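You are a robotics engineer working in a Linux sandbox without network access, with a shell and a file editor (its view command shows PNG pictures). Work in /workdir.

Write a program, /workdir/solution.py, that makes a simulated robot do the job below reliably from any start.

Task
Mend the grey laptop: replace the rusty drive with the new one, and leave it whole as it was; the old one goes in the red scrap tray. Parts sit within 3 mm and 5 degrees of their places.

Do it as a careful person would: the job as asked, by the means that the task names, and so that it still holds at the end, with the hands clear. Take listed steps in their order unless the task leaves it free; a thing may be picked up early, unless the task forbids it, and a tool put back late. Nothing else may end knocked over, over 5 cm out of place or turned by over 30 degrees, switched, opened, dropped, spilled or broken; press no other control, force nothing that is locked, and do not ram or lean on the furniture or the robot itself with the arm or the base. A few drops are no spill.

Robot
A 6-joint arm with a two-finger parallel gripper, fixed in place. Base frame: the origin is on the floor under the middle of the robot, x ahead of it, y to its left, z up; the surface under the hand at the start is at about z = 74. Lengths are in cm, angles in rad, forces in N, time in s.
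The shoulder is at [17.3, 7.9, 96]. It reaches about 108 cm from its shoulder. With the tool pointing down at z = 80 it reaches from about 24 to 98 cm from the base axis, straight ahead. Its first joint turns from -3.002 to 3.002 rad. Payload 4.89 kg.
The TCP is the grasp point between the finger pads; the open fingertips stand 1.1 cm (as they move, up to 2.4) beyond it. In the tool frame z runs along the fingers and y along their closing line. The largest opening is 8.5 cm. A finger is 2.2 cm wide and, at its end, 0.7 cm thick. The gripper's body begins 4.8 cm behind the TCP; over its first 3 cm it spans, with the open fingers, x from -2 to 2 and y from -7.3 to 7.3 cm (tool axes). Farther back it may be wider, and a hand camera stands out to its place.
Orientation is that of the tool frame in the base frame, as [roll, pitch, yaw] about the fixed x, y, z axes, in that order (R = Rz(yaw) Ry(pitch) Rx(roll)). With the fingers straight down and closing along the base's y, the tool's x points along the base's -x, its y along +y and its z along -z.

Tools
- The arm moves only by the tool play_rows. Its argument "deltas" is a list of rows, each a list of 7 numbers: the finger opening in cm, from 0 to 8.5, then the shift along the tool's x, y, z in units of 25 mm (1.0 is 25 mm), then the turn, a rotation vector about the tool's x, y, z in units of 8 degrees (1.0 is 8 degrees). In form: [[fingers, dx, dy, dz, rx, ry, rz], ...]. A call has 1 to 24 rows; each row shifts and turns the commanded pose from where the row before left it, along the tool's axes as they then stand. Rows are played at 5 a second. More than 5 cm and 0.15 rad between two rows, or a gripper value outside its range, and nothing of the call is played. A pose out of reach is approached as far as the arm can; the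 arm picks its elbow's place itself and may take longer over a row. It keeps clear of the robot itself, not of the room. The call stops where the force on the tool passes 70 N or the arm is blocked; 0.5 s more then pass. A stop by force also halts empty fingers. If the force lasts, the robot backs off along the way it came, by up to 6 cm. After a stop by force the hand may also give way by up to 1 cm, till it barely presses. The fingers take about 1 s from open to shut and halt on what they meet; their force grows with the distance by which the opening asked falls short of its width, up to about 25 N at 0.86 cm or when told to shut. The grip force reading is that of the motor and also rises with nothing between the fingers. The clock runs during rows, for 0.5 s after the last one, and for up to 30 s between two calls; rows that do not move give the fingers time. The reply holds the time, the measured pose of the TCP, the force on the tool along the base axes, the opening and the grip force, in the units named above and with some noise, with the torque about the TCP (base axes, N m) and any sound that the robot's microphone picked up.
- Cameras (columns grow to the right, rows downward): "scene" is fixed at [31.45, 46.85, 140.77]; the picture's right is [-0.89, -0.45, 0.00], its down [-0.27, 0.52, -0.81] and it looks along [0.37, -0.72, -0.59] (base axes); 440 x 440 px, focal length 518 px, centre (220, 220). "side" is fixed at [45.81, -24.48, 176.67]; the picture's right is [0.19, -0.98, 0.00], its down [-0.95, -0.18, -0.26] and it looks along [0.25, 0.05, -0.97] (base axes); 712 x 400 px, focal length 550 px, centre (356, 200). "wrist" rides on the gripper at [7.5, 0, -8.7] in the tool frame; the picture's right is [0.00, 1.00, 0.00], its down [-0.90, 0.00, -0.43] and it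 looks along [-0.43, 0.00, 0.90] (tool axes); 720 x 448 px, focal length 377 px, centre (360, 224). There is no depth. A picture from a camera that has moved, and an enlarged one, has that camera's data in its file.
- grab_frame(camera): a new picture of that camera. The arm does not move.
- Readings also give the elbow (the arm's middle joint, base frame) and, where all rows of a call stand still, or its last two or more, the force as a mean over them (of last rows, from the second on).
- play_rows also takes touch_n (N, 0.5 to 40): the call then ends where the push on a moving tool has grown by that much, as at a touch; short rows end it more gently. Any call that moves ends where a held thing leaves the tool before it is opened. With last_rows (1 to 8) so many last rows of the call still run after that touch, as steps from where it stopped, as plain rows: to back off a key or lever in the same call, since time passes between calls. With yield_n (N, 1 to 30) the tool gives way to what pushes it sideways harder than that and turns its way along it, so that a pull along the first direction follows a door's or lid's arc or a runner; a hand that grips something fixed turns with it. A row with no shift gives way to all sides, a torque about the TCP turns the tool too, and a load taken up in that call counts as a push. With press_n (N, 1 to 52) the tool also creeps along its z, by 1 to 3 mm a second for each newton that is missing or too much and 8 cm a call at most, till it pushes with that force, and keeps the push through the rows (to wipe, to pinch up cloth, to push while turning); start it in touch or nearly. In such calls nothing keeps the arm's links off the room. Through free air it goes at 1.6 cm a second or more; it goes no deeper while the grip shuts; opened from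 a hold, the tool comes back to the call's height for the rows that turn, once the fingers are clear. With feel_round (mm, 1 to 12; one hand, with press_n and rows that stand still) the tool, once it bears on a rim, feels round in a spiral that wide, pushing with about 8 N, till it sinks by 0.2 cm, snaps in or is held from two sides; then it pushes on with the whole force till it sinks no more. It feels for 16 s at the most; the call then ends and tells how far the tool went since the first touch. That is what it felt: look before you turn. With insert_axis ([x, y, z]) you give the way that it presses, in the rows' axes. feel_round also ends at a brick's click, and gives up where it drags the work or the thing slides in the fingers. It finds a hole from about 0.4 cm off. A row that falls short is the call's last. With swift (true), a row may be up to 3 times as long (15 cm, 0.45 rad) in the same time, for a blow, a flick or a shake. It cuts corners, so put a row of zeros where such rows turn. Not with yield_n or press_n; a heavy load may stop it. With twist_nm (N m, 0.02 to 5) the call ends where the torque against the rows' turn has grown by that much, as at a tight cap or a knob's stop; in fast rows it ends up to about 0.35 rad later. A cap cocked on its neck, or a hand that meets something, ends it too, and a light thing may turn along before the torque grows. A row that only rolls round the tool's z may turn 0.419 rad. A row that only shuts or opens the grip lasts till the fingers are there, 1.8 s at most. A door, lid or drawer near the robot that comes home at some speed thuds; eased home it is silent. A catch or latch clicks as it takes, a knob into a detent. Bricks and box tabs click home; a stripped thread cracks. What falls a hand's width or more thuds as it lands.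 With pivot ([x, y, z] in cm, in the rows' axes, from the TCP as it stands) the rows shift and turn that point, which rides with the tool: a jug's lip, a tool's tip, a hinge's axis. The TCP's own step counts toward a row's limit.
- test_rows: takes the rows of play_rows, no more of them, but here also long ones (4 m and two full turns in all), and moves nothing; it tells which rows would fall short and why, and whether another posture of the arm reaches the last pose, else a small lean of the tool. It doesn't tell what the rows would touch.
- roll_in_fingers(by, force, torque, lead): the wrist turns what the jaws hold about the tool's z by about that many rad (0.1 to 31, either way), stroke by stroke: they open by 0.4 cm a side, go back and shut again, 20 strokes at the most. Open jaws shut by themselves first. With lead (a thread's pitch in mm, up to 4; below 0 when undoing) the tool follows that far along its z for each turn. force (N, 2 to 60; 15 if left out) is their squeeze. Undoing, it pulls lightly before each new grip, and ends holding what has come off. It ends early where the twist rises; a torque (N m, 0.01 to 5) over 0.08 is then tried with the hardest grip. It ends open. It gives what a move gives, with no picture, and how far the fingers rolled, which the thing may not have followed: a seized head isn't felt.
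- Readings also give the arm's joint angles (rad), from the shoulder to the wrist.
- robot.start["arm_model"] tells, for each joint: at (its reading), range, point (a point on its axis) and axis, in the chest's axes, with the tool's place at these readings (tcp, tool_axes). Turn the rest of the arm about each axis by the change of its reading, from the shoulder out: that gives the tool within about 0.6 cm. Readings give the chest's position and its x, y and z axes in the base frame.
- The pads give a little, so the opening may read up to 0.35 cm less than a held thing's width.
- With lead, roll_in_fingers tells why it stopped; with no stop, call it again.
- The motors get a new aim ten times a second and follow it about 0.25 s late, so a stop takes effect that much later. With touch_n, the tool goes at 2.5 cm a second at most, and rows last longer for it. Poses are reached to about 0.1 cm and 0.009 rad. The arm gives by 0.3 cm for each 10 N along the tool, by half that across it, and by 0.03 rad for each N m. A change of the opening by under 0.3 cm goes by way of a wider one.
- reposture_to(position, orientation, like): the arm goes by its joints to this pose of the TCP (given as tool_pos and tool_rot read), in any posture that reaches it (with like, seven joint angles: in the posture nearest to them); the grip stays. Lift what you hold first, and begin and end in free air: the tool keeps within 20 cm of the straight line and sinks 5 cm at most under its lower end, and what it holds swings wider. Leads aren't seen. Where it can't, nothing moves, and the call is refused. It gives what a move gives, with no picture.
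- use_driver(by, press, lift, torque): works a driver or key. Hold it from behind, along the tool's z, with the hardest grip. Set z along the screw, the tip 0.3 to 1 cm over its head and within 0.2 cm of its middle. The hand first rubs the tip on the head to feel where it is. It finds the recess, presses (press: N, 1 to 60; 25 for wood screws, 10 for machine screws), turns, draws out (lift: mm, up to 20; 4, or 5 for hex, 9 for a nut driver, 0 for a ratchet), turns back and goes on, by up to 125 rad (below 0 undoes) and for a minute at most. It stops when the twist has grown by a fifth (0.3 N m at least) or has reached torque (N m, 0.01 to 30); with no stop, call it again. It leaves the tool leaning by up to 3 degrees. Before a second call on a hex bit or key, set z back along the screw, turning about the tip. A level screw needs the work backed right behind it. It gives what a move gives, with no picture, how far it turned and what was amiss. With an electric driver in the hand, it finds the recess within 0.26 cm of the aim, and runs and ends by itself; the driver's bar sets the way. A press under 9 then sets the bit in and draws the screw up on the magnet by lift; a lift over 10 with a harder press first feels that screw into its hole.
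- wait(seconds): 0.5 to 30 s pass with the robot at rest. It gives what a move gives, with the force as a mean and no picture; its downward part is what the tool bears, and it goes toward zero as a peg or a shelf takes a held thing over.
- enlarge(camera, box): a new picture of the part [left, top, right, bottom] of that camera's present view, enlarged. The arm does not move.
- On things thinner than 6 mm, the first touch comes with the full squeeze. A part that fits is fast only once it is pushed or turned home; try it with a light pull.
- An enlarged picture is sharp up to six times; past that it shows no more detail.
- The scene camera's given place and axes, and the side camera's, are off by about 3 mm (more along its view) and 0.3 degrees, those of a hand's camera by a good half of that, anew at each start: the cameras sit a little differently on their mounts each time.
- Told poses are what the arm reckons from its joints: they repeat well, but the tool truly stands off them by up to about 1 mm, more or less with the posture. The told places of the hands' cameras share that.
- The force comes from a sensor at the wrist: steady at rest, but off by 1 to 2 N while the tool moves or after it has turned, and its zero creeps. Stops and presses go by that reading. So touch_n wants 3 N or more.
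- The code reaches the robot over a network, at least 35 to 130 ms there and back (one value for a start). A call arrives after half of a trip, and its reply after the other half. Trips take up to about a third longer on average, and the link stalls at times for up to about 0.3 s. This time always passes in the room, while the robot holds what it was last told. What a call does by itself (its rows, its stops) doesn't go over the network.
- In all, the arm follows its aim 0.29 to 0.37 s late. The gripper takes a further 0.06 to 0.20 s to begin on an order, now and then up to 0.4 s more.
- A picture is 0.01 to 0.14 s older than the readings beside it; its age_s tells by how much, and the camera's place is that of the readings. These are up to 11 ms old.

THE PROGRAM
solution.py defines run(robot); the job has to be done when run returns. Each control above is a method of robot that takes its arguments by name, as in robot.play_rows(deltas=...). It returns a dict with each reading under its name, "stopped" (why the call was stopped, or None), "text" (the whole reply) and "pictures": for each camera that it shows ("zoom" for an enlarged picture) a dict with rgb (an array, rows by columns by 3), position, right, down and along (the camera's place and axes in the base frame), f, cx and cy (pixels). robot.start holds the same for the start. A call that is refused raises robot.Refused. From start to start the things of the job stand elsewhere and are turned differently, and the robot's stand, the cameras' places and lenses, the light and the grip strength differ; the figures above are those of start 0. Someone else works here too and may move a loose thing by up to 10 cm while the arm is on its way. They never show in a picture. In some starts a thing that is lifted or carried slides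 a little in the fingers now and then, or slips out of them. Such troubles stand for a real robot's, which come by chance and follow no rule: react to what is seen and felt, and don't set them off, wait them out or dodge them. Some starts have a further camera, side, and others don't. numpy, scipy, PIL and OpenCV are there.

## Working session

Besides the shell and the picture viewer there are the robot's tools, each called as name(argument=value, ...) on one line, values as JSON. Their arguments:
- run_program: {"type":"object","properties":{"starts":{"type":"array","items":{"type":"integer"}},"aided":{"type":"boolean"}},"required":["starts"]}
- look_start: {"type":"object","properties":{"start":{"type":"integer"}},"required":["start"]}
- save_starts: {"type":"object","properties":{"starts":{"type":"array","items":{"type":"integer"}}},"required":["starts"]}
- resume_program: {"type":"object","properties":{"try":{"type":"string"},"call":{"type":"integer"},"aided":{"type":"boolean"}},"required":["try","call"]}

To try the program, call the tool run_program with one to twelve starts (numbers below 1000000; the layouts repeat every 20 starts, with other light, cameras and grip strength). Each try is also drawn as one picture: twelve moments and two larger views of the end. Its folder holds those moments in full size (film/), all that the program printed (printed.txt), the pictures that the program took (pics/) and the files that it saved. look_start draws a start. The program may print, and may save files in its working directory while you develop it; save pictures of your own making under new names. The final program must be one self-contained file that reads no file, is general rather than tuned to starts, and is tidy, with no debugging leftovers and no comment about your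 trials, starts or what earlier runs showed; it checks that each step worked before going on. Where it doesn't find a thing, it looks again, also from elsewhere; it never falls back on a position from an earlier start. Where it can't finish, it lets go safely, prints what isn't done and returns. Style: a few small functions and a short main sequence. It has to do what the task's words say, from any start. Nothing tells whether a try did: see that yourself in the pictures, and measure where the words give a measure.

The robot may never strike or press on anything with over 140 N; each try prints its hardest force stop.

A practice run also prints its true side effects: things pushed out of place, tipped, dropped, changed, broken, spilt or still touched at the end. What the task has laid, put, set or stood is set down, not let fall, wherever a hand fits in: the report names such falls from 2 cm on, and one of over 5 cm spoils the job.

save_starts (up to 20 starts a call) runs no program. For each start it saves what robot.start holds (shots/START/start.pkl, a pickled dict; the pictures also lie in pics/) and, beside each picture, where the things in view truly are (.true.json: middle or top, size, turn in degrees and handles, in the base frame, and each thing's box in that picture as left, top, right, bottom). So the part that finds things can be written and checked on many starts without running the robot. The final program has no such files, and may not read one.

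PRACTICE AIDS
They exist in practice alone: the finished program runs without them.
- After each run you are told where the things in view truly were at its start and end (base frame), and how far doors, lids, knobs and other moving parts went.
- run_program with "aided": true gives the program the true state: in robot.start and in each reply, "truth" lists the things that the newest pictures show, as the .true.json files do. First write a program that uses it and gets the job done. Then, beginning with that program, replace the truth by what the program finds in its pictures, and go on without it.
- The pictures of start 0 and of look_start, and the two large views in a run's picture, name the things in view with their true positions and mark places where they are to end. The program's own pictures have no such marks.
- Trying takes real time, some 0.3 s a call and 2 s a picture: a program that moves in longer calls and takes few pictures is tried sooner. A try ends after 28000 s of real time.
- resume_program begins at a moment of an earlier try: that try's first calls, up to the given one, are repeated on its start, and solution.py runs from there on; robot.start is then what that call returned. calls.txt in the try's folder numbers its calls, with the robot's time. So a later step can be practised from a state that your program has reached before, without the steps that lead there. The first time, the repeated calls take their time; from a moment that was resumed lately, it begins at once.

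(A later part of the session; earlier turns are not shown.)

```bash
cd /workdir/dev && cat p2_vision.py p3_arm.py
```

```text
# ---------------------------------------------------------------- vision

CELL = 0.35
XS, YS = np.arange(15, 120, CELL), np.arange(-95, 65, CELL)  # a grid over all that the arm can reach
# How far a fit may shift and turn from its guess, along the thing's own axes.
LOOSE = np.array([2, 2, 1, 0.1, 0.1, 0.2])
LEVEL = np.array([2, 2, 0.3, 0.001, 0.001, 0.2])
REACHES = (1.0, 0.6, 0.5, 0.15, 0.1, 0.07)  # how far the rounds of a fit seek each edge


class Picture:
    """A picture with its camera's pose, and the parts of it that are known to be hidden."""

    def __init__(self, shot, mount=np.eye(4)):
        self.rgb = cv2.GaussianBlur(np.asarray(shot["rgb"], np.float32), (0, 0), 0.7) + 12
        self.focal, self.centre = shot["f"], np.array([shot["cx"], shot["cy"]]) - 0.5
        axes = Rotation.from_matrix(np.c_[shot["right"], shot["down"], shot["along"]])
        self.camera = pose(shot["position"], axes.as_rotvec()) @ mount
        self.clear = np.zeros(self.rgb.shape[:2], np.uint8)
        self.clear[4:-4, 4:-4] = 1

    def project(self, points, mount=np.eye(4)):
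        seen = moved(inv(self.camera @ mount), points)
        return self.centre + self.focal * seen[..., :2] / np.maximum(seen[..., 2:], 0.5)

    def hide(self, points):
        hull = cv2.convexHull(self.project(points).round().astype(np.int32))
        cv2.fillConvexPoly(self.clear, hull, 0)
        cv2.polylines(self.clear, [hull], True, 0, 9)


def sample(image, pixels):
    return cv2.remap(image, pixels.astype(np.float32), None, cv2.INTER_LINEAR, borderMode=cv2.BORDER_REPLICATE)


def contour(model, at, picture):
    """The model's edges that the picture can show, and their points as seen from its camera."""
    points, normal = model["point"].copy(), model["normal"]
    ray = moved(inv(at), picture.camera[:3, 3]) - points
    facing = (ray * normal).sum(1)
    across = ray[:, 2:] * normal - facing[:, None] * [0, 0, 1]
    across /= norm(across, axis=1, keepdims=True)
    wall = facing > model["radius"]
    points[wall, 2], across[wall] = model["foot"][wall], normal[wall]
    points += model["radius"][:, None] * across
    shown = np.isfinite(points[:, 2])
    shown &= sample(picture.clear, picture.project(moved(at, np.nan_to_num(points)))[None])[0] > 0
    return shown, points


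def match(model, at, picture, reach, blur=0.1):
    """Seeks each edge within reach pixels: its point, its normal in the picture, where it is and whether it is there."""
    shown, points = contour(model, at, picture)
    points = np.nan_to_num(points)
    pixels = picture.project(moved(at, points))
    along = picture.project(moved(at, points + 0.01 * np.cross(model["normal"], [0, 0, 1]))) - pixels
    normal = along[:, ::-1] * [1, -1] / (norm(along, axis=1, keepdims=True) + 1e-9)
    steps = np.arange(-round(2 * reach) - 2, round(2 * reach) + 3) / 2
    colour = sample(picture.rgb, pixels[:, None] + steps[:, None] * normal[:, None])
    colour = ndimage.gaussian_filter1d(colour, 2 * blur, axis=1, mode="nearest")
    tone = (np.log(colour) * model["tone"][:, None]).sum(2)
    slope = tone[:, :-2] - tone[:, 2:]
    strength = slope * colour[:, 1:-1].mean(2)
    before, here, after = strength[:, :-2], strength[:, 1:-1], strength[:, 2:]
    peaks = (here >= before) & (here > after) & (slope[:, 1:-1] > 0.035 / max(1, blur / 1.5))
    best = np.arange(len(points)), (peaks * here / (1 + (steps[2:-2] / reach) ** 2)).argmax(1)
    bend = np.maximum(2 * here[best] - before[best] - after[best], 1e-6)
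    offset = steps[2:-2][best[1]] + np.clip(0.25 * (after[best] - before[best]) / bend, -0.5, 0.5)
    return points, normal, pixels + offset[:, None] * normal, shown & peaks[best], shown


def solve(errors, x, spread, scale):
    """Robust least squares on errors(x) in pixels, with x expected within spread of zero."""
    for _ in range(5):
        error = errors(x)
        slopes = np.array([errors(x + step) - error for step in 1e-5 * np.eye(len(x))]) / 1e-5
        weighted = slopes / (scale ** 2 + error ** 2) / 10
        x = x - np.linalg.solve(weighted @ slopes.T + np.diag(spread ** -2.0), weighted @ error + x / spread ** 2)
    return x


def misses(matched, at, picture, mount=np.eye(4)):
    points, normal, pixels, found, _ = matched
    return ((picture.project(moved(at, points[found]), mount) - pixels[found]) * normal[found]).sum(1)


def fit(thing, guess, picture, spread=LOOSE, reaches=REACHES):
    """The thing's pose near the guess, and the share of its visible edges that are found there."""
    x, at = np.zeros(6), guess
    scale = picture.focal / norm(picture.camera[:3, 3] - guess[:3, 3])
    for reach in reaches:
        rough, pixels = reach > 0.3, max(1.5, reach * scale)
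        model = thing.rough if rough or scale < 10 else thing.fine
        matched = match(model, at, picture, pixels, 0.15 * scale if rough else 0.1)
        x = solve(lambda x: misses(matched, guess @ pose(x[:3], x[3:]), picture), x, spread, pixels / 5)
        at = guess @ pose(x[:3], x[3:])
    *_, found, shown = match(model, at, picture, 1.0)
    lengthwise = abs(model["normal"][:, 1]) > 0.7
    return at, min((found & kind).sum() / ((shown & kind).sum() + 3) for kind in (lengthwise, ~lengthwise))


def table_view(picture, height, xs, ys):
    """The log colours on a level grid, and which of its cells the picture shows."""
    grid = np.stack([*np.meshgrid(xs, ys, indexing="ij"), np.full((len(xs), len(ys)), height)], -1)
    pixels = picture.project(grid)
    blur = 0.4 * CELL * picture.focal * picture.camera[2, 2] ** 2 / (picture.camera[2, 3] - height)
    return np.log(sample(cv2.GaussianBlur(picture.rgb, (0, 0), blur), pixels)), sample(picture.clear, pixels) > 0


def candidates(thing, picture, level, count=4):
    """The level poses at which the thing's edges agree best with the picture."""
    _, shown = table_view(picture, level + thing.top, XS, YS)
    xs, ys = XS[shown.any(1)], YS[shown.any(0)]
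    if min(len(xs), len(ys)) < 10:
        return []
    colour, shown = table_view(picture, level + thing.top, xs, ys)
    shown = ndimage.binary_erosion(shown, iterations=2)
    model = thing.outline
    tones, kind = np.unique(model["tone"], axis=0, return_inverse=True)
    size = [fft.next_fast_len(n + round(abs(thing.corners).max() / CELL)) for n in shown.shape]
    planes = np.moveaxis(colour @ tones.T, 2, 0)
    slope = sum(unit * ndimage.gaussian_filter(planes, (0, 0.9, 0.9), order)
                for unit, order in ((-1, (0, 1, 0)), (-1j, (0, 0, 1))))
    spectra = fft.fft2((shown * slope / (abs(slope) + 0.08)).astype(np.complex64), size)
    turns, scores = np.radians(np.arange(-180, 0 if thing is TRAY else 180, 3)), []
    for turn in turns:
        cells = (model["point"] @ [1, 1j, 0] * np.exp(1j * turn) / CELL).round()
        stencil = np.zeros_like(spectra)
        np.add.at(stencil, (kind.ravel(), cells.real.astype(int) % size[0], cells.imag.astype(int) % size[1]),
                  model["normal"] @ [1, 1j, 0] * np.exp(1j * turn))
        scores.append(fft.ifft2((spectra * fft.fft2(stencil).conj()).sum(0)).real[:len(xs), :len(ys)])
    scores, best = np.array(scores), []
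    for _ in range(count):
        k, i, j = np.unravel_index(scores.argmax(), scores.shape)
        best.append(pose((xs[i], ys[j], level), (0, 0, turns[k])))
        scores[np.arange(k - 6, k + 7) % len(turns), max(i - 5, 0):i + 6, max(j - 5, 0):j + 6] = 0
    return best


def coloured_right(thing, at, picture):
    for tone, least, points in thing.paints:
        pixels = picture.project(moved(at, points))[None]
        colours = sample(picture.rgb, pixels)[sample(picture.clear, pixels) > 0]
        if len(colours) < 4 or np.median(np.log(colours) @ tone) < least:
            return False
    return True


def recognise(thing, picture, table, guess=None):
    """The best pose of the thing anywhere in the picture, lying on or leaning against something, and its score."""
    starts = [] if guess is None else [guess]
    starts += [at for level in (0, 1.6, 3.3) for at in candidates(thing, picture, table + level)]
    best, best_score = None, 0
    for slant in (0, 0.25, 0.55) if thing.seat else (0,):
        for start, turn in product(starts, {(slant, 0, 0), (-slant, 0, 0), (0, slant, 0), (0, -slant, 0)}):
            at, score = fit(thing, start @ pose(turn=turn), picture)
            if score > best_score and at[2, 3] > table - 1.5 and coloured_right(thing, at, picture):
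                best, best_score = at, score
        if best_score > thing.sure + 0.2:
            break
    return best, best_score


def tip_length(gap):
    """How far the fingertips stand beyond the TCP at an opening."""
    return np.sqrt(5.715 ** 2 - (gap / 2 - 0.55) ** 2) - 3.29


def finger_shapes(gap):
    """Convex shapes in the tool frame that hold the fingers and their links."""
    y, z = gap / 2, tip_length(gap)
    pad = [(1.15, y, z), (1.15, y + 0.75, z), (0.8, y + 1.5, z - 0.5), (1.15, y, z - 3.9), (1.15, y + 1.3, z - 3.9)]
    link = [(1.35, y + 0.2, z - 4.2), (1.35, y + 1.2, z - 4), (2, y + 2.2, z - 5.5), (2, y + 4.6, z - 8), (2, y, z - 8)]
    return [np.array([(front * a, side * b, c) for a, b, c in shape for front in (-1, 1)])
            for shape in (pad, link) for side in (-1, 1)]


def held_pose(part, tool, in_hand, picture):
    """Where a gripped part is; the pads leave it free to slide and turn in their own plane only."""
    axes = abs(part.grip[:3, :3])
    spread = np.r_[axes @ [0.5, 0.2, 0.5], axes @ [0.02, 0.2, 0.006]]
    fits = [(tool @ in_hand, 0.3)] + [fit(part, tool @ in_hand, picture, spread, REACHES[i:]) for i in (0, 3)]
    if max(score for _, score in fits) < 0.65:
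        for x, turn in product((-1, 0, 1), (-0.3, -0.12, 0, 0.12, 0.3)):
            slid = pose((x, 0, 2.5), (0, turn, 0)) @ pose((0, 0, -2.3))
            fits.append(fit(part, tool @ slid @ inv(part.grip), picture, spread))
    return max(fits, key=lambda result: result[1])[0]


# ---------------------------------------------------------------- the arm

ROW_UNITS = np.r_[[2.5] * 3, [np.radians(8)] * 3]
SHOULDER = np.array([6.0, 0, 96])  # on the first joint's axis
WRIST = pose((0, 0, -24))  # in the tool frame
ROLL_LIMIT = 3.0  # of the last joint


class Trouble(Exception):
    """A step has not worked."""


def outward(at):
    """The level direction and distance of a pose from the first joint."""
    line = (at[:3, 3] - SHOULDER) * [1, 1, 0]
    return line / norm(line), norm(line)


def swing_and_roll(tool):
    """About the angles of the first and the last joint when the tool points down."""
    way, distance = outward(tool @ WRIST)
    swing = np.arctan2(way[1], way[0]) - np.arcsin(min(1, 13.3 / distance))
    return swing, wrapped(swing + np.pi - heading(tool))


def turned(tool, turn):
    """The tool turned about base axes through a point just beyond its fingertips."""
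    pivot = pose(moved(tool, np.array([0, 0, 3.0])))
    return pivot @ pose(turn=turn) @ inv(pivot) @ tool


def overreach(tool):
    """By how much the arm is too short for a pose."""
    wrist = tool @ WRIST
    way, _ = outward(wrist)
    forearm_end = wrist[:3, 3] - 10.7 * np.cross(np.cross(way, [0, 0, 1]), tool[:3, 2])
    return norm(forearm_end - SHOULDER) - 81.3


def reachable(tool):
    """The pose, leaning outward and rolled back as far as the arm needs it."""
    for _ in range(4):
        tool = turned(tool, np.clip(overreach(tool) / 27, 0, 0.25) * np.cross(outward(tool)[0], [0, 0, 1]))
    roll = swing_and_roll(tool)[1]
    return turned(tool, (0, 0, roll - np.clip(roll, -ROLL_LIMIT, ROLL_LIMIT)))


def path(start, goal, step):
    """Poses on the straight line to the goal, turning the way round that the last joint allows."""
    swing, roll = np.subtract(swing_and_roll(goal), swing_and_roll(start))
    spin, shift = swing - roll, goal[:3, 3] - start[:3, 3]
    lean = vector(inv(start) @ pose(turn=(0, 0, -spin)) @ goal)[3:]
    count = int(max(norm(shift) / step, (abs(spin) + norm(lean)) / 0.13)) + 1
    axes = pose(turn=vector(start)[3:])
    return [pose(start[:3, 3] + t * shift, (0, 0, t * spin)) @ axes @ pose(turn=t * lean)
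            for t in np.linspace(0, 1, count + 1)]


class Arm:
    """The robot, what it holds and what it knows about the things on the table."""

    def __init__(self, robot):
        self.robot, self.reading = robot, robot.start
        self.aim, self.opening = self.tool, 8.5
        self.mount = np.eye(4)  # the wrist camera's true pose against its told one
        self.load, self.in_hand, self.clicked = None, None, False
        self.table, self.known = 74.0, {}

    @property
    def tool(self):
        return pose(self.reading["tool_pos"], Rotation.from_euler("xyz", self.reading["tool_rot"]).as_rotvec())

    def play(self, rows, **options):
        try:
            self.reading = self.robot.play_rows(deltas=[[self.opening, *map(float, row)] for row in rows], **options)
        except self.robot.Refused as refusal:
            self.aim = self.tool
            raise Trouble(f"a move was refused ({refusal})") from refusal
        for sound in re.findall("snap|click|pop", str(self.reading.get("heard"))):
            self.clicked = sound != "pop"
        if self.reading["stopped"]:
            self.aim = self.tool
        if self.load and (self.reading["finger_gap"] < self.load.width - 0.4
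                          or "left the tool" in str(self.reading["stopped"])):
            part, self.load = self.load, None
            self.known[part] = levelled(self.tool @ self.in_hand, self.table + 3)
            raise Trouble(f"the {part.name} slipped out of the fingers")

    def move(self, goal, step=3.0, touch=None):
        """Goes straight to the goal, step cm a row; False if it met a push of touch N on the way."""
        poses = path(self.aim, reachable(goal), step)
        rows = [vector(inv(a) @ b) / ROW_UNITS for a, b in zip(poses, poses[1:])] + [np.zeros(6)] * 2
        self.aim = poses[-1]
        for i in range(0, len(rows), 24):
            self.play(rows[i:i + 24], **({"touch_n": touch} if touch else {}))
            if self.reading["stopped"] and not touch:
                raise Trouble(f"the arm {self.reading['stopped']}")
            if self.reading["stopped"]:
                return False
        return True

    def glide(self, goal, step=3.0):
        """A move through free air, after which the tool's place tells where the arm is really aiming."""
        self.move(goal, step)
        error = vector(inv(self.aim) @ self.tool)
        error *= 0.3 if norm(error[:3]) < 0.15 and norm(error[3:]) < 0.015 else 1
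        self.aim = self.aim @ pose(error[:3], error[3:])

    def rise(self, height, step=1.5):
        """Straight up, if the TCP is lower than that over the table."""
        if self.aim[2, 3] < self.table + height - 0.2:
            self.glide(raised(self.aim, self.table + height - self.aim[2, 3]), step)

    def set_fingers(self, opening):
        self.opening = float(opening)
        self.play([np.zeros(6)])

    def look(self):
        """A wrist picture with the fingers and their load masked; it also tells how the load sits now."""
        picture = Picture(self.robot.grab_frame(camera="wrist")["pictures"]["wrist"], self.mount)
        for shape in finger_shapes(self.reading["finger_gap"]):
            picture.hide(moved(self.tool, shape))
        if self.load:
            self.in_hand = inv(self.tool) @ held_pose(self.load, self.tool, self.in_hand, picture)
            for block in self.load.blocks:
                picture.hide(moved(self.tool @ self.in_hand, block))
        return picture
```

```bash
cd /workdir/dev && cat p4_task.py; cat mk.sh; cat dbg.py; cat data.py; cat t4.py; cat lg.sh; cat st.py
```

```text
# ---------------------------------------------------------------- finding things

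CARRY = 4.9  # a carried part's height over the table: just clear of the laptop's feet
LOOKOUTS = ((52, 8), (55, -45), (78, -15), (72, -55), (75, 25))


def carrying(arm, at):
    """The tool's pose that holds the load level over a place."""
    return levelled(at, arm.table + CARRY) @ inv(arm.in_hand)


def travel(arm, goal):
    """Up out of the things first, then over to the goal."""
    if arm.load:
        lowest = moved(arm.tool @ arm.in_hand, arm.load.corners)[:, 2].min()
        arm.rise(CARRY + arm.tool[2, 3] - lowest, step=0.6)
    else:
        arm.rise(8.5)
    arm.glide(goal, step=2.5 if arm.load else 4.0)


def overview(arm, x, y, height):
    arm.opening = 0.0 if arm.load else 8.5
    travel(arm, pose((x, y, arm.table)) @ hand_at(height, np.pi) @ pose(turn=(0, 0.3, 0)))
    return arm.look()


def wide_views(arm):
    """Pictures of more and more of the table."""
    yield Picture(arm.robot.grab_frame(camera="scene")["pictures"]["scene"])
    for x, y in LOOKOUTS:
        yield overview(arm, x, y, 36)


def sightings(arm, thing):
    """Places where the thing may be, the likeliest first. A load is not taken along on a search."""
    pictures, last, far = islice(wide_views(arm), 1 if arm.load else None), arm.known.get(thing), []
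    if last is not None:
        yield last
        if not arm.load:
            pictures = chain([overview(arm, min(last[0, 3], 82), last[1, 3], 24)], pictures)
    for picture in pictures:
        at, score = recognise(thing, picture, arm.table)
        if score > thing.sure and (last is None or norm(at[:3, 3] - last[:3, 3]) < 25):
            yield at
        elif score > thing.sure + 0.15:
            far.append(at)
    if thing.seat:
        yield locate(arm, LAPTOP)[0] @ pose(thing.seat)
    yield from far


def locate(arm, thing, place=None):
    """Finds a thing and ends above it, or with the load above a place in it. Gives its pose and the picture."""
    for at in sightings(arm, thing):
        for _ in range(4):
            if not arm.load:
                arm.opening = thing.width + 2.0 if thing.seat else 8.5
            travel(arm, carrying(arm, at @ place) if arm.load else raised(levelled(at) @ thing.grip, 6))
            picture = arm.look()
            guess, (at, score) = at, recognise(thing, picture, arm.table, at)
            if score < thing.sure:
                break
            if norm(at[:3, 3] - guess[:3, 3]) < 1.2 and abs(wrapped(heading(at) - heading(guess))) < 0.1:
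                if tilt(at) < 0.035 or not thing.seat:
                    at, _ = fit(thing, levelled(at), picture, LEVEL, REACHES[3:])
                arm.known[thing] = at
                return at, picture
    raise Trouble(f"the {thing.name} is not to be seen")


def calibrate(arm):
    """Works out how the wrist camera sits on its mount, from views of the laptop from several sides."""
    laptop, first = locate(arm, LAPTOP)
    pictures = [first]
    for turn, pitch in ((-1.2, 0.0), (0, 0.6), (1.2, 0.0)):
        above = laptop @ pose((0, -3, 0)) @ hand_at(16, turn - np.pi / 2)
        travel(arm, above @ pose((3 - 10 * pitch, 0, 0), (0, pitch, 0)))
        pictures.append(arm.look())
    matches = [match(LAPTOP.fine, fit(LAPTOP, laptop, picture)[0], picture, 1.5) for picture in pictures]

    def errors(x):
        at, mount = laptop @ pose(x[:3], x[3:6]), pose(x[6:9], x[9:])
        return np.concatenate([misses(matched, at, picture, mount) for matched, picture in zip(matches, pictures)])

    x = np.zeros(12)
    for scale in (5, 1, 0.4):
        x = solve(errors, x, np.r_[LEVEL, [0.2] * 3, [0.004] * 3], scale)
    if np.percentile(abs(errors(x)), 85) > 1:
        raise Trouble("the views of the laptop do not agree")
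    arm.mount = arm.mount @ pose(x[6:9], x[9:])
    arm.known[LAPTOP] = levelled(laptop @ pose(x[:3], x[3:6]))
    arm.table = arm.known[LAPTOP][2, 3]


def free_place(arm, part):
    """A pose for the part on bare table, in easy reach and well away from other things and the edge."""
    laptop = arm.known[LAPTOP]
    x, y = np.meshgrid(XS, YS, indexing="ij")
    handy = (abs(np.hypot(x, y) - 60) < 22) & (x < laptop[0, 3] + 5)
    outline = np.concatenate([edges(corners, 0, DARK, trim=0, step=1.5)["point"] for corners in part.boxes])
    cells = (np.r_[outline, outline / 2] @ laptop[:2, :3].T / CELL).round().astype(int)
    bare = np.zeros(x.shape, bool)
    for count, picture in enumerate(wide_views(arm), 2 if arm.load else 0):
        colour, shown = table_view(picture, arm.table, XS, YS)
        bare |= shown & (colour @ GREEN > 0.22) & (colour[..., 1] > colour[..., 2])
        distance = ndimage.distance_transform_edt(ndimage.binary_opening(bare, iterations=4)) * CELL
        room = handy * np.min([np.roll(distance, -cell, (0, 1)) for cell in cells], axis=0)
        merit = np.minimum(room, 7) - 0.06 * np.hypot(x - laptop[0, 3], y - laptop[1, 3])
        best = np.unravel_index(np.where(room > 1.5, merit, -np.inf).argmax(), x.shape)
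        if count and room[best] > max(1.5, 6 - 1.5 * count):
            return pose((x[best], y[best], arm.table), (0, 0, heading(laptop)))
    raise Trouble(f"there is no room on the table for the {part.name}")


# ---------------------------------------------------------------- handling parts

def pinch(arm, grip, width, name):
    """Feels its way down to the grip and shuts the fingers on something of that width."""
    arm.opening = width + 2.0
    arm.glide(grip @ pose((0, 0, -4)), step=1.5)
    if not arm.move(grip, step=0.35, touch=6) and norm(arm.tool[:3, 3] - reachable(grip)[:3, 3]) > 0.35:
        raise Trouble(f"the fingers met something on the way to the {name}")
    arm.set_fingers(0)
    if abs(arm.reading["finger_gap"] - width) > 0.35:
        raise Trouble(f"the fingers missed the {name}")


def pick(arm, part):
    """Grips the part wherever it is, draws it gently up and checks that it has come along."""
    at, _ = locate(arm, part)
    pinch(arm, at @ part.grip, part.width, part.name)
    arm.load, arm.in_hand = part, inv(part.grip)
    arm.move(pose(1.5 * at[:3, 2]) @ arm.aim, step=0.3)
    arm.rise(max(CARRY, at[2, 3] - arm.table + 1.5) + part.grip[2, 3], step=0.6)
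    arm.look()


def release(arm):
    """Opens the fingers where they are and backs out."""
    if arm.load:
        arm.known[arm.load], arm.load = arm.tool @ arm.in_hand, None
    arm.set_fingers(min(8.5, arm.reading["finger_gap"] + 1.5))
    arm.glide(arm.aim @ pose((0, 0, -3)), step=1.0)


def set_down(arm, at):
    """Lowers the load until it bears on what is under it, and lets go there."""
    goal = at @ inv(arm.in_hand)
    if arm.move(raised(goal, 0.8), step=0.45, touch=5):
        arm.move(raised(goal, -0.5), step=0.15, touch=3.5)
    if arm.tool[2, 3] > goal[2, 3] + 0.7:
        raise Trouble(f"something is in the way under the {arm.load.name}")
    release(arm)


def put_down(arm, place):
    travel(arm, carrying(arm, place))
    arm.look()
    set_down(arm, place)


def free_hand(arm):
    """A load goes back where it lay on the table, or else to a free place; empty fingers just open."""
    if not arm.load:
        return release(arm)
    before = arm.known.pop(arm.load, None)
    on_table = before is not None and before[2, 3] < arm.table + 0.25
    put_down(arm, before if on_table else free_place(arm, arm.load))


def align(arm, goal):
    """The arm ignores tiny steps, so it comes in anew until the load's corners stand true."""
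    corners = moved(arm.in_hand, arm.load.corners)
    wanted = moved(reachable(goal), corners)
    arm.glide(goal, step=0.6)
    for count in range(12):
        error = (moved(arm.tool, corners) - wanted) @ goal[:3, :2]
        if abs(error).max() < 0.035 + 0.003 * count:
            return
        way = 2.4 * count
        arm.move(goal @ pose((0.25 * np.cos(way), 0.25 * np.sin(way), -0.2), (0, 0, 0.025 * np.cos(1.3 * way))))
        arm.glide(goal)


def push_home(arm, home):
    """Lowers the load into its seat and presses it; False if it catches on the rim or gives no click."""
    part, goal = arm.load, home @ inv(arm.in_hand)
    align(arm, raised(goal, part.depth + 0.45))
    arm.move(raised(arm.aim, -part.depth - 0.6), step=0.12, touch=3.5)
    height = arm.tool[2, 3] - goal[2, 3]
    if arm.clicked or height < max(part.depth - 0.3, 0.17):
        arm.move(raised(arm.aim, -max(height, 0) - 0.4), step=0.15)
        if not arm.clicked and arm.tool[2, 3] < goal[2, 3] + 0.3:
            arm.move(raised(arm.aim, -0.45), step=0.15)
        arm.move(raised(arm.aim, arm.tool[2, 3] - arm.aim[2, 3] - 0.08))
    return arm.clicked


def check_seated(arm, part):
    at, picture = locate(arm, part)
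    laptop, score = fit(LAPTOP, levelled(at @ inv(pose(part.seat)), arm.table), picture, LEVEL)
    error = norm(moved(at, part.corners) - moved(laptop @ pose(part.seat), part.corners), axis=1).max()
    if not arm.clicked or score < 0.4 or error > 0.22:
        raise Trouble(f"the {part.name} does not sit in its place")
    arm.known[LAPTOP] = laptop


# ---------------------------------------------------------------- the job

def survey(arm):
    """Takes a first look at the table and measures where the laptop and its parts are."""
    picture = next(wide_views(arm))
    for thing in (LAPTOP, NEW_DRIVE, TRAY):
        at, score = recognise(thing, picture, arm.table)
        if score > 0.6:
            arm.known[thing] = at
    calibrate(arm)
    for part in (BATTERY, COVER, OLD_DRIVE):
        arm.known[part] = arm.known[LAPTOP] @ pose(part.seat)


def take_off(arm, part):
    place = free_place(arm, part)
    pick(arm, part)
    put_down(arm, place)


def draw_nearer(arm):
    """Slides the open laptop a little by its front rim if an upright hand does not reach the battery's seat."""
    short = overreach(raised(arm.known[LAPTOP] @ pose(BATTERY.seat) @ BATTERY.grip, 3))
    if short > 0:
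        laptop, _ = locate(arm, LAPTOP)
        pinch(arm, laptop @ pose((0, -10.33, 0)) @ hand_at(4.7, 0), 1.35, "laptop's rim")
        arm.move(pose(-min(short + 1, 4) * outward(laptop)[0]) @ arm.aim, step=0.3)
        release(arm)
        locate(arm, LAPTOP)


def scrap(arm, part):
    middle = pose((0, 0, 0.4))
    locate(arm, TRAY)
    pick(arm, part)
    tray, _ = locate(arm, TRAY, middle)
    set_down(arm, levelled(tray, arm.table) @ middle)
    at, picture = locate(arm, part)
    tray, score = recognise(TRAY, picture, arm.table, tray)
    if score < 0.4 or (abs(moved(inv(tray) @ at, part.corners)) > (8.3, 6.3, 1.2)).any():
        raise Trouble(f"the {part.name} does not lie in the tray")


def install(arm, part):
    """Presses the part into its seat until it clicks, looking anew and aiming a hair aside when it catches."""
    pick(arm, part)
    arm.clicked = False
    for x, y in ((0, 0), (0, 0), (0.05, 0.05), (-0.05, -0.05), (0.05, -0.05), (-0.05, 0.05)):
        laptop, _ = locate(arm, LAPTOP, pose(part.seat))
        if push_home(arm, laptop @ pose(part.seat) @ pose((x, y, 0))):
            release(arm)
            return check_seated(arm, part)
    raise Trouble(f"the {part.name} does not click in")


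def attempt(arm, step, *things, tries=6):
    """Does a step; whenever it goes wrong, empties the hand and starts it anew from what is then seen."""
    for count in range(tries):
        try:
            if count:
                free_hand(arm)
            return step(arm, *things)
        except Trouble as trouble:
            if count == tries - 1:
                raise
            print(f"Trying again, as {trouble}.")


def run(robot):
    arm = Arm(robot)
    steps = [("find the laptop", survey),
             ("take the battery out", take_off, BATTERY),
             ("take the cover off", take_off, COVER),
             ("have the laptop in reach", draw_nearer),
             ("put the rusty drive in the tray", scrap, OLD_DRIVE),
             ("fit the new drive", install, NEW_DRIVE),
             ("fit the cover", install, COVER),
             ("fit the battery", install, BATTERY)]
    try:
        while steps:
            attempt(arm, *steps[0][1:])
            steps.pop(0)
        print("The laptop is mended and the rusty drive is in the scrap tray.")
    except Trouble as trouble:
        print(f"Stopped, as {trouble}. Not done: {', '.join(step[0] for step in steps)}.")
        with suppress(Trouble):
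            attempt(arm, free_hand)
    with suppress(Trouble):
        arm.rise(20)
cd /workdir/dev; cat p0_head.py p1_models.py p2_vision.py p3_arm.py p4_task.py > core.py
if [ "$1" = final ]; then cp core.py ../solution.py; else cat core.py dbg.py $1 > ../solution.py; fi
python3 -c "import core"


# ---- development logging
import pickle as _pk, time as _time
_log = open('log.txt', 'w')
def _P(*a): print(*a, file=_log, flush=True)
def _f(T): return ' '.join('%5.1f' % v for v in vector(T) * [10, 10, 10, 1e3, 1e3, 1e3])
def _g(T): return '%s h%.1f t%.1f' % (T[:3, 3].round(2), np.degrees(heading(T)), np.degrees(tilt(T)))
_A = []
def _wrap(name, before=None, after=None):
    fn = globals()[name]
    def w(*a, **k):
        if before: before(*a, **k)
        r = fn(*a, **k)
        if after: after(r, *a, **k)
        return r
    w.__name__ = name
    globals()[name] = w
class _R:
    def __init__(s, r): s.r = r; s.start = r.start; s.Refused = r.Refused; s.n = 0; s.prev = {}
    def __getattr__(s, k):
        def c(**kw):
            r = getattr(s.r, k)(**kw); s.n += 1
            if k == 'play_rows' and (r['stopped'] or r.get('heard') or 'reach' in r['text'] or norm(r['force']) > 8):
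                _P('   #%d t%.0f' % (s.n, r['time']), r['tool_pos'], 'F', r['force'], 'gap', r['finger_gap'], str(r['stopped'])[:45], r.get('heard') or '', 'REACH' if 'reach' in r['text'] else '')
            if k == 'grab_frame':
                a = _A[0]; sh = dict(r['pictures'][kw['camera']])
                sh['jpg'] = cv2.imencode('.jpg', np.asarray(sh.pop('rgb'), np.uint8)[..., ::-1], [1, 97, cv2.IMWRITE_JPEG_SAMPLING_FACTOR, cv2.IMWRITE_JPEG_SAMPLING_FACTOR_444])[1]
                _S[s.n] = dict(sh, cam=kw['camera'], tool=a.tool, gap=a.reading['finger_gap'], mount=a.mount, load=a.load and a.load.name, in_hand=a.in_hand, table=a.table, truth=r.get('truth'))
            return r
        return c
_S = {}
_init = Arm.__init__
def _i(s, robot): _init(s, _R(robot)); _A.append(s)
Arm.__init__ = _i
def _n(): return '#%d t%.0f' % (_A[0].robot.n, _A[0].reading['time'])
_wrap('recognise', after=lambda r, th, *a: _P('  ', _n(), 'see', th.name, '%.2f' % r[1], _g(r[0]) if r[0] is not None else None))
_wrap('held_pose', after=lambda r, p, tool, ih, pic: _P('  ', _n(), 'held', p.name, _f(p.grip @ inv(tool) @ r), '%.2f' % fit(p, r, pic, np.ones(6) * 1e-4, (0.07,))[1]))
_wrap('calibrate', after=lambda r, a: _P('mount', _f(a.mount), 'laptop', _g(a.known[LAPTOP])))
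_wrap('free_place', after=lambda r, *a: _P('   free', _g(r)))
_wrap('align', before=lambda a, g: _A.append(a.robot.n), after=lambda r, a, g: _P('  ', _n(), 'aligned in', a.robot.n - _A[-1], _f(inv(reachable(g) @ a.in_hand) @ a.tool @ a.in_hand)))
_wrap('push_home', after=lambda r, a, h: _P('  ', _n(), 'PUSH', a.load.name, r, _f(inv(h) @ a.tool @ a.in_hand)))
for _k in ('take_off', 'scrap', 'install', 'pick'):
    _wrap(_k, before=lambda a, p, _k=_k: _P(_n(), _k, p.name))
for _k in ('free_hand', 'draw_nearer'):
    _wrap(_k, before=lambda a, _k=_k: _P(_n(), _k))
_print = print
def print(*a, **k):
    _print(*a, **k)
    if 'file' not in k: _print('!!', _n(), *a, file=_log, flush=True)
_run = run
def run(robot):
    try: _run(robot)
    finally: _pk.dump(_S, open('shots.pkl', 'wb'))
from core import *
import pickle,re
from PIL import Image
def loadpic(n,gap,mount=np.eye(4)):
    d=pickle.load(open('/workdir/runs/'+n+'.pkl','rb'))
    P=Picture(d,mount); P.name=n
    P.tool=pose(d['tool_pos'],Rotation.from_euler('xyz',d['tool_rot']).as_rotvec())
    for s in finger_shapes(gap): P.hide(moved(P.tool,s))
    P.truth={t['name']:t for t in d['truth']}
    return P
def shade(P):
    im=np.clip(P.rgb-12,0,255); im=255*(im/255)**0.7
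    e=cv2.morphologyEx(P.clear,cv2.MORPH_GRADIENT,np.ones((2,2)))>0
    im[e]=(255,128,0); return im.astype(np.uint8)
def mont(ims,n,f='/workdir/dev/v.png'):
    ims=ims+[ims[0]*0]*(-len(ims)%n)
    Image.fromarray(np.vstack([np.hstack(ims[i:i+n]) for i in range(0,len(ims),n)])).save(f)
THINGS={t.name:t for t in (NEW_DRIVE,OLD_DRIVE,BATTERY,COVER,LAPTOP,TRAY)}
_C={}
def shots(run):
    if run not in _C: _C[run]=pickle.load(open(f'/workdir/runs/{run}/shots.pkl','rb'))
    return _C[run]
def shot(run,n):
    d=dict(shots(run)[n]); d['rgb']=cv2.imdecode(d['jpg'],1)[...,::-1]
    P=Picture(d,d['mount'] if d['cam']=='wrist' else np.eye(4)); P.d=d; P.tool=d['tool']; P.name=f'{run}#{n}'
    if d['cam']=='wrist':
        for s in finger_shapes(d['gap']): P.hide(moved(P.tool,s))
    return P
def draw(P,items,text='',scale=1,crop=None):
    im=shade(P); o=np.zeros(2)
    if crop: im=im[crop[1]:crop[3],crop[0]:crop[2]]; o=np.array(crop[:2])
    im=np.ascontiguousarray(cv2.resize(im,None,fx=scale,fy=scale,interpolation=cv2.INTER_CUBIC))
    for th,at in items:
        m=th.fine
        pts,nrm,px,found,shown=match(m,at,P,1.0)
        for p,f in zip(P.project(moved(at,pts))[shown],found[shown]):
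            cv2.circle(im,tuple(((p-o+0.5)*scale-0.5).round().astype(int).tolist()),1,(0,255,0) if f else (255,0,255),-1)
    cv2.putText(im,P.name+' '+text,(5,15),0,0.5,(255,255,0),1)
    if not crop and scale==1: im=np.pad(im,((0,448-im.shape[0]),(0,720-im.shape[1]),(0,0)))
    return im
from data import *
import glob
def f(T): return ' '.join('%5.1f'%v for v in vector(T)*[10,10,10,1e3,1e3,1e3])
def hover(r,name):
    s=open(f'/workdir/runs/{r}/log.txt').read(); s=s[s.index('install '+name):]
    n,p,h=re.search(r'#(\d+) t\d+ see laptop \S+ \[(.*)\] h(\S+)',s).groups()
    P=shot(r,int(n)); th=THINGS[name]; at=held_pose(th,P.tool,P.d['in_hand'],P)
    for b in th.blocks: P.hide(moved(at,b))
    L,sc=fit(LAPTOP,pose(np.array(p.split(),float),(0,0,np.radians(float(h)))),P,LEVEL,REACHES[3:])
    return P,at,L,sc
def after(r,name,k=-1):
    s=open(f'/workdir/runs/{r}/log.txt').read()
    n,p,h=re.findall(r'#(\d+) t\d+ see '+name+r' \S+ \[(.*)\] h(\S+)',s)[k]
    P=shot(r,int(n)); th=THINGS[name]; at=pose(np.array(p.split(),float),(0,0,np.radians(float(h))))
    at,_=fit(th,at,P,LEVEL,REACHES[3:]); L,sc=fit(LAPTOP,at@inv(pose(th.seat)),P,LEVEL)
    return P,at,L,sc
if __name__=='__main__':
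  ims=[]
  S=pose(BATTERY.seat)
  for d in sorted(glob.glob('/workdir/runs/01*')+glob.glob('/workdir/runs/009*')):
    r=d.split('/')[-1]
    P,at,L,sc=hover(r,'battery'); P2,_,L2,_=after(r,'battery'); P3,_,L3,_=after(r,'cover')
    print(r,'hover vs after',f(inv(L2@S)@L@S),'| cover view vs after',f(inv(L2@S)@L3@S))
    if r[-2:] in('33','29'): ims.append(draw(P,[(LAPTOP,L)],'%.2f'%sc,scale=2))
  mont(ims,1)
for d in "$@"; do echo "== $d"; cut -c1-150 /workdir/runs/$d/log.txt | sed 's/stopped in row/st/; s/the force on the tool chang\?//'; done
import sys,re,glob,collections
for d in sorted(sum([glob.glob('/workdir/runs/'+a+'*') for a in sys.argv[1:]],[])):
    L=open(d+'/log.txt').read().splitlines()
    push=' '.join(m[1][0]+('+' if m[2]=='True' else '-(%s)'%m[3]) for l in L for m in [re.search(r'PUSH (.*) (True|False) +\S+ +\S+ +(\S+)',l)] if m)
    sc=collections.defaultdict(list)
    for l in L:
        m=re.search(r'see (\D+) (\d\.\d\d)',l)
        if m: sc[m[1][:3]].append(float(m[2]))
        m=re.search(r'held (\D+?) .* (\d\.\d\d)$',l)
        if m: sc['h'+m[1][:3]].append(float(m[2]))
    snd=''.join(w[0] for l in L for w in re.findall(r'\b(pop|snap|thud|click|crack)\b',l) if not l.startswith('!!'))
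    print(d.split('/')[-1],snd,'|',push,'|',' '.join('%s%d'%(k,100*min(v)) for k,v in sorted(sc.items())),'| tr',sum(l.startswith('!!') for l in L)-1,'REACH'*any('REACH' in l for l in L))
```

```bash
cd /workdir/dev && python3 t4.py && python3 st.py 010 009
```

```text
009_start16 hover vs after  -0.3   0.2   0.2   0.7   0.0   1.1 | cover view vs after  -0.2   0.1  -0.3   0.7   0.3   1.5
009_start18 hover vs after  -0.4   0.0  -0.2  -0.4   0.1  -0.4 | cover view vs after  -0.0  -0.1   0.7   0.1   0.3  -0.8
009_start3 hover vs after   0.1   0.3   0.2   0.2   0.1  -1.0 | cover view vs after  -0.8   0.4  -0.1  -0.1  -0.1  -0.4
009_start6 hover vs after   0.4  -0.2   0.6  -0.2   0.1  -1.2 | cover view vs after  -0.0  -0.7   0.1  -0.3  -0.6   1.4
010_start21 hover vs after   0.5  -0.1   0.3   0.0   0.3  -1.4 | cover view vs after   0.5  -0.4   0.4   0.1  -0.4   0.6
010_start24 hover vs after   0.6   0.5   0.6   0.1   0.1  -2.1 | cover view vs after   0.2   0.2   0.5   0.3  -0.6   1.2
010_start25 hover vs after  -0.0  -0.4   0.1   0.2   0.1  -0.1 | cover view vs after  -0.0  -0.1   0.2   0.4   0.2  -0.2
010_start27 hover vs after   0.2   0.0   0.0  -0.3  -0.3  -0.3 | cover view vs after   0.7   0.5  -0.0  -0.4  -0.1  -1.1
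010_start28 hover vs after  -0.0   0.0   0.2   0.4   0.4  -0.2 | cover view vs after  -0.1   0.0   0.1  -0.2  -0.5   1.1
010_start29 hover vs after   0.4   0.7   0.5   0.1  -0.1  -2.7 | cover view vs after   0.4   0.4  -0.1  -0.2  -0.7   0.6
010_start30 hover vs after   0.1  -0.3  -0.2  -0.2  -0.1   1.3 | cover view vs after   0.5  -0.2   0.2   0.7   1.0  -0.6
010_start31 hover vs after  -0.4  -0.2   0.0  -0.1   0.2   0.4 | cover view vs after  -0.1   0.2   0.2   0.0   0.1   0.9
010_start32 hover vs after  -0.2  -0.3  -0.1  -0.5   0.0  -0.4 | cover view vs after   0.2  -0.1   0.1  -0.8  -1.0  -0.3
010_start33 hover vs after  -0.0   0.1   0.1   0.2   0.4   0.8 | cover view vs after   0.4   0.2  -0.0  -0.6  -1.1   1.4
010_start34 hover vs after   0.2  -0.3   0.1  -0.5  -0.2   0.0 | cover view vs after  -0.5  -0.5   0.3  -0.8  -0.9  -0.3
010_start35 hover vs after   0.4  -0.2   0.2  -0.1  -0.0  -2.8 | cover view vs after   0.5  -0.1   0.2   0.1  -0.3  -0.4
009_start16 pppsss | n+ c+ b-(0.9) b+ | bat79 cov69 hbat88 hcov78 hnew74 hrus78 lap67 new63 rus81 scr90 | tr 0 
009_start18 pppsss | n+ c+ b+ | bat88 cov68 hbat56 hcov74 hnew81 hrus78 lap67 new90 rus80 scr86 | tr 0 
009_start3 pppsss | n+ c+ b+ | bat88 cov70 hbat73 hcov73 hnew80 hrus78 lap75 new93 rus83 scr82 | tr 0 
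009_start6 pppsss | n+ c+ b+ | bat88 cov67 hbat73 hcov76 hnew85 hrus75 lap75 new91 rus84 scr87 | tr 1 
010_start21 pppsss | n+ c+ b+ | bat88 cov69 hbat73 hcov71 hnew84 hrus77 lap75 new91 rus83 scr85 | tr 0 
010_start24 pppsss | n+ c+ b+ | bat88 cov70 hbat73 hcov74 hnew81 hrus77 lap64 new91 rus83 scr82 | tr 0 
010_start25 pppsss | n+ c+ b+ | bat88 cov69 hbat56 hcov73 hnew83 hrus77 lap72 new93 rus81 scr80 | tr 0 
010_start27 pppsss | n+ c+ b+ | bat88 cov67 hbat88 hcov72 hnew81 hrus73 lap64 new89 rus81 scr81 | tr 0 
010_start28 pppsss | n+ c+ b-(8.5) b+ | bat88 cov68 hbat73 hcov74 hnew84 hrus80 lap62 new93 rus81 scr93 | tr 0 
010_start29 pppsss | n+ c+ b-(9.0) b+ | bat88 cov67 hbat88 hcov72 hnew81 hrus78 lap62 new91 rus81 scr74 | tr 1 
010_start30 pppsss | n+ c+ b+ | bat88 cov70 hbat73 hcov68 hnew81 hrus76 lap73 new93 rus81 scr85 | tr 0 
010_start31 pppsss | n+ c+ b+ | bat88 cov67 hbat73 hcov72 hnew80 hrus80 lap69 new93 rus83 scr77 | tr 2 
010_start32 pppsss | n+ c+ b+ | bat88 cov67 hbat73 hcov67 hnew80 hrus75 lap77 new81 rus81 scr85 | tr 0 
010_start33 pppsss | n+ c+ b-(10.3) b-(10.2) b-(10.1) b+ | bat88 cov68 hbat73 hcov71 hnew80 hrus78 lap69 new93 rus81 scr82 | tr 0 
010_start34 pppsss | n+ c+ b+ | bat88 cov69 hbat73 hcov64 hnew81 hrus75 lap77 new86 rus81 scr86 | tr 0 
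010_start35 pppsss | n+ c+ b+ | bat88 cov69 hbat73 hcov71 hnew78 hrus78 lap77 new93 rus81 scr86 | tr 0 
```

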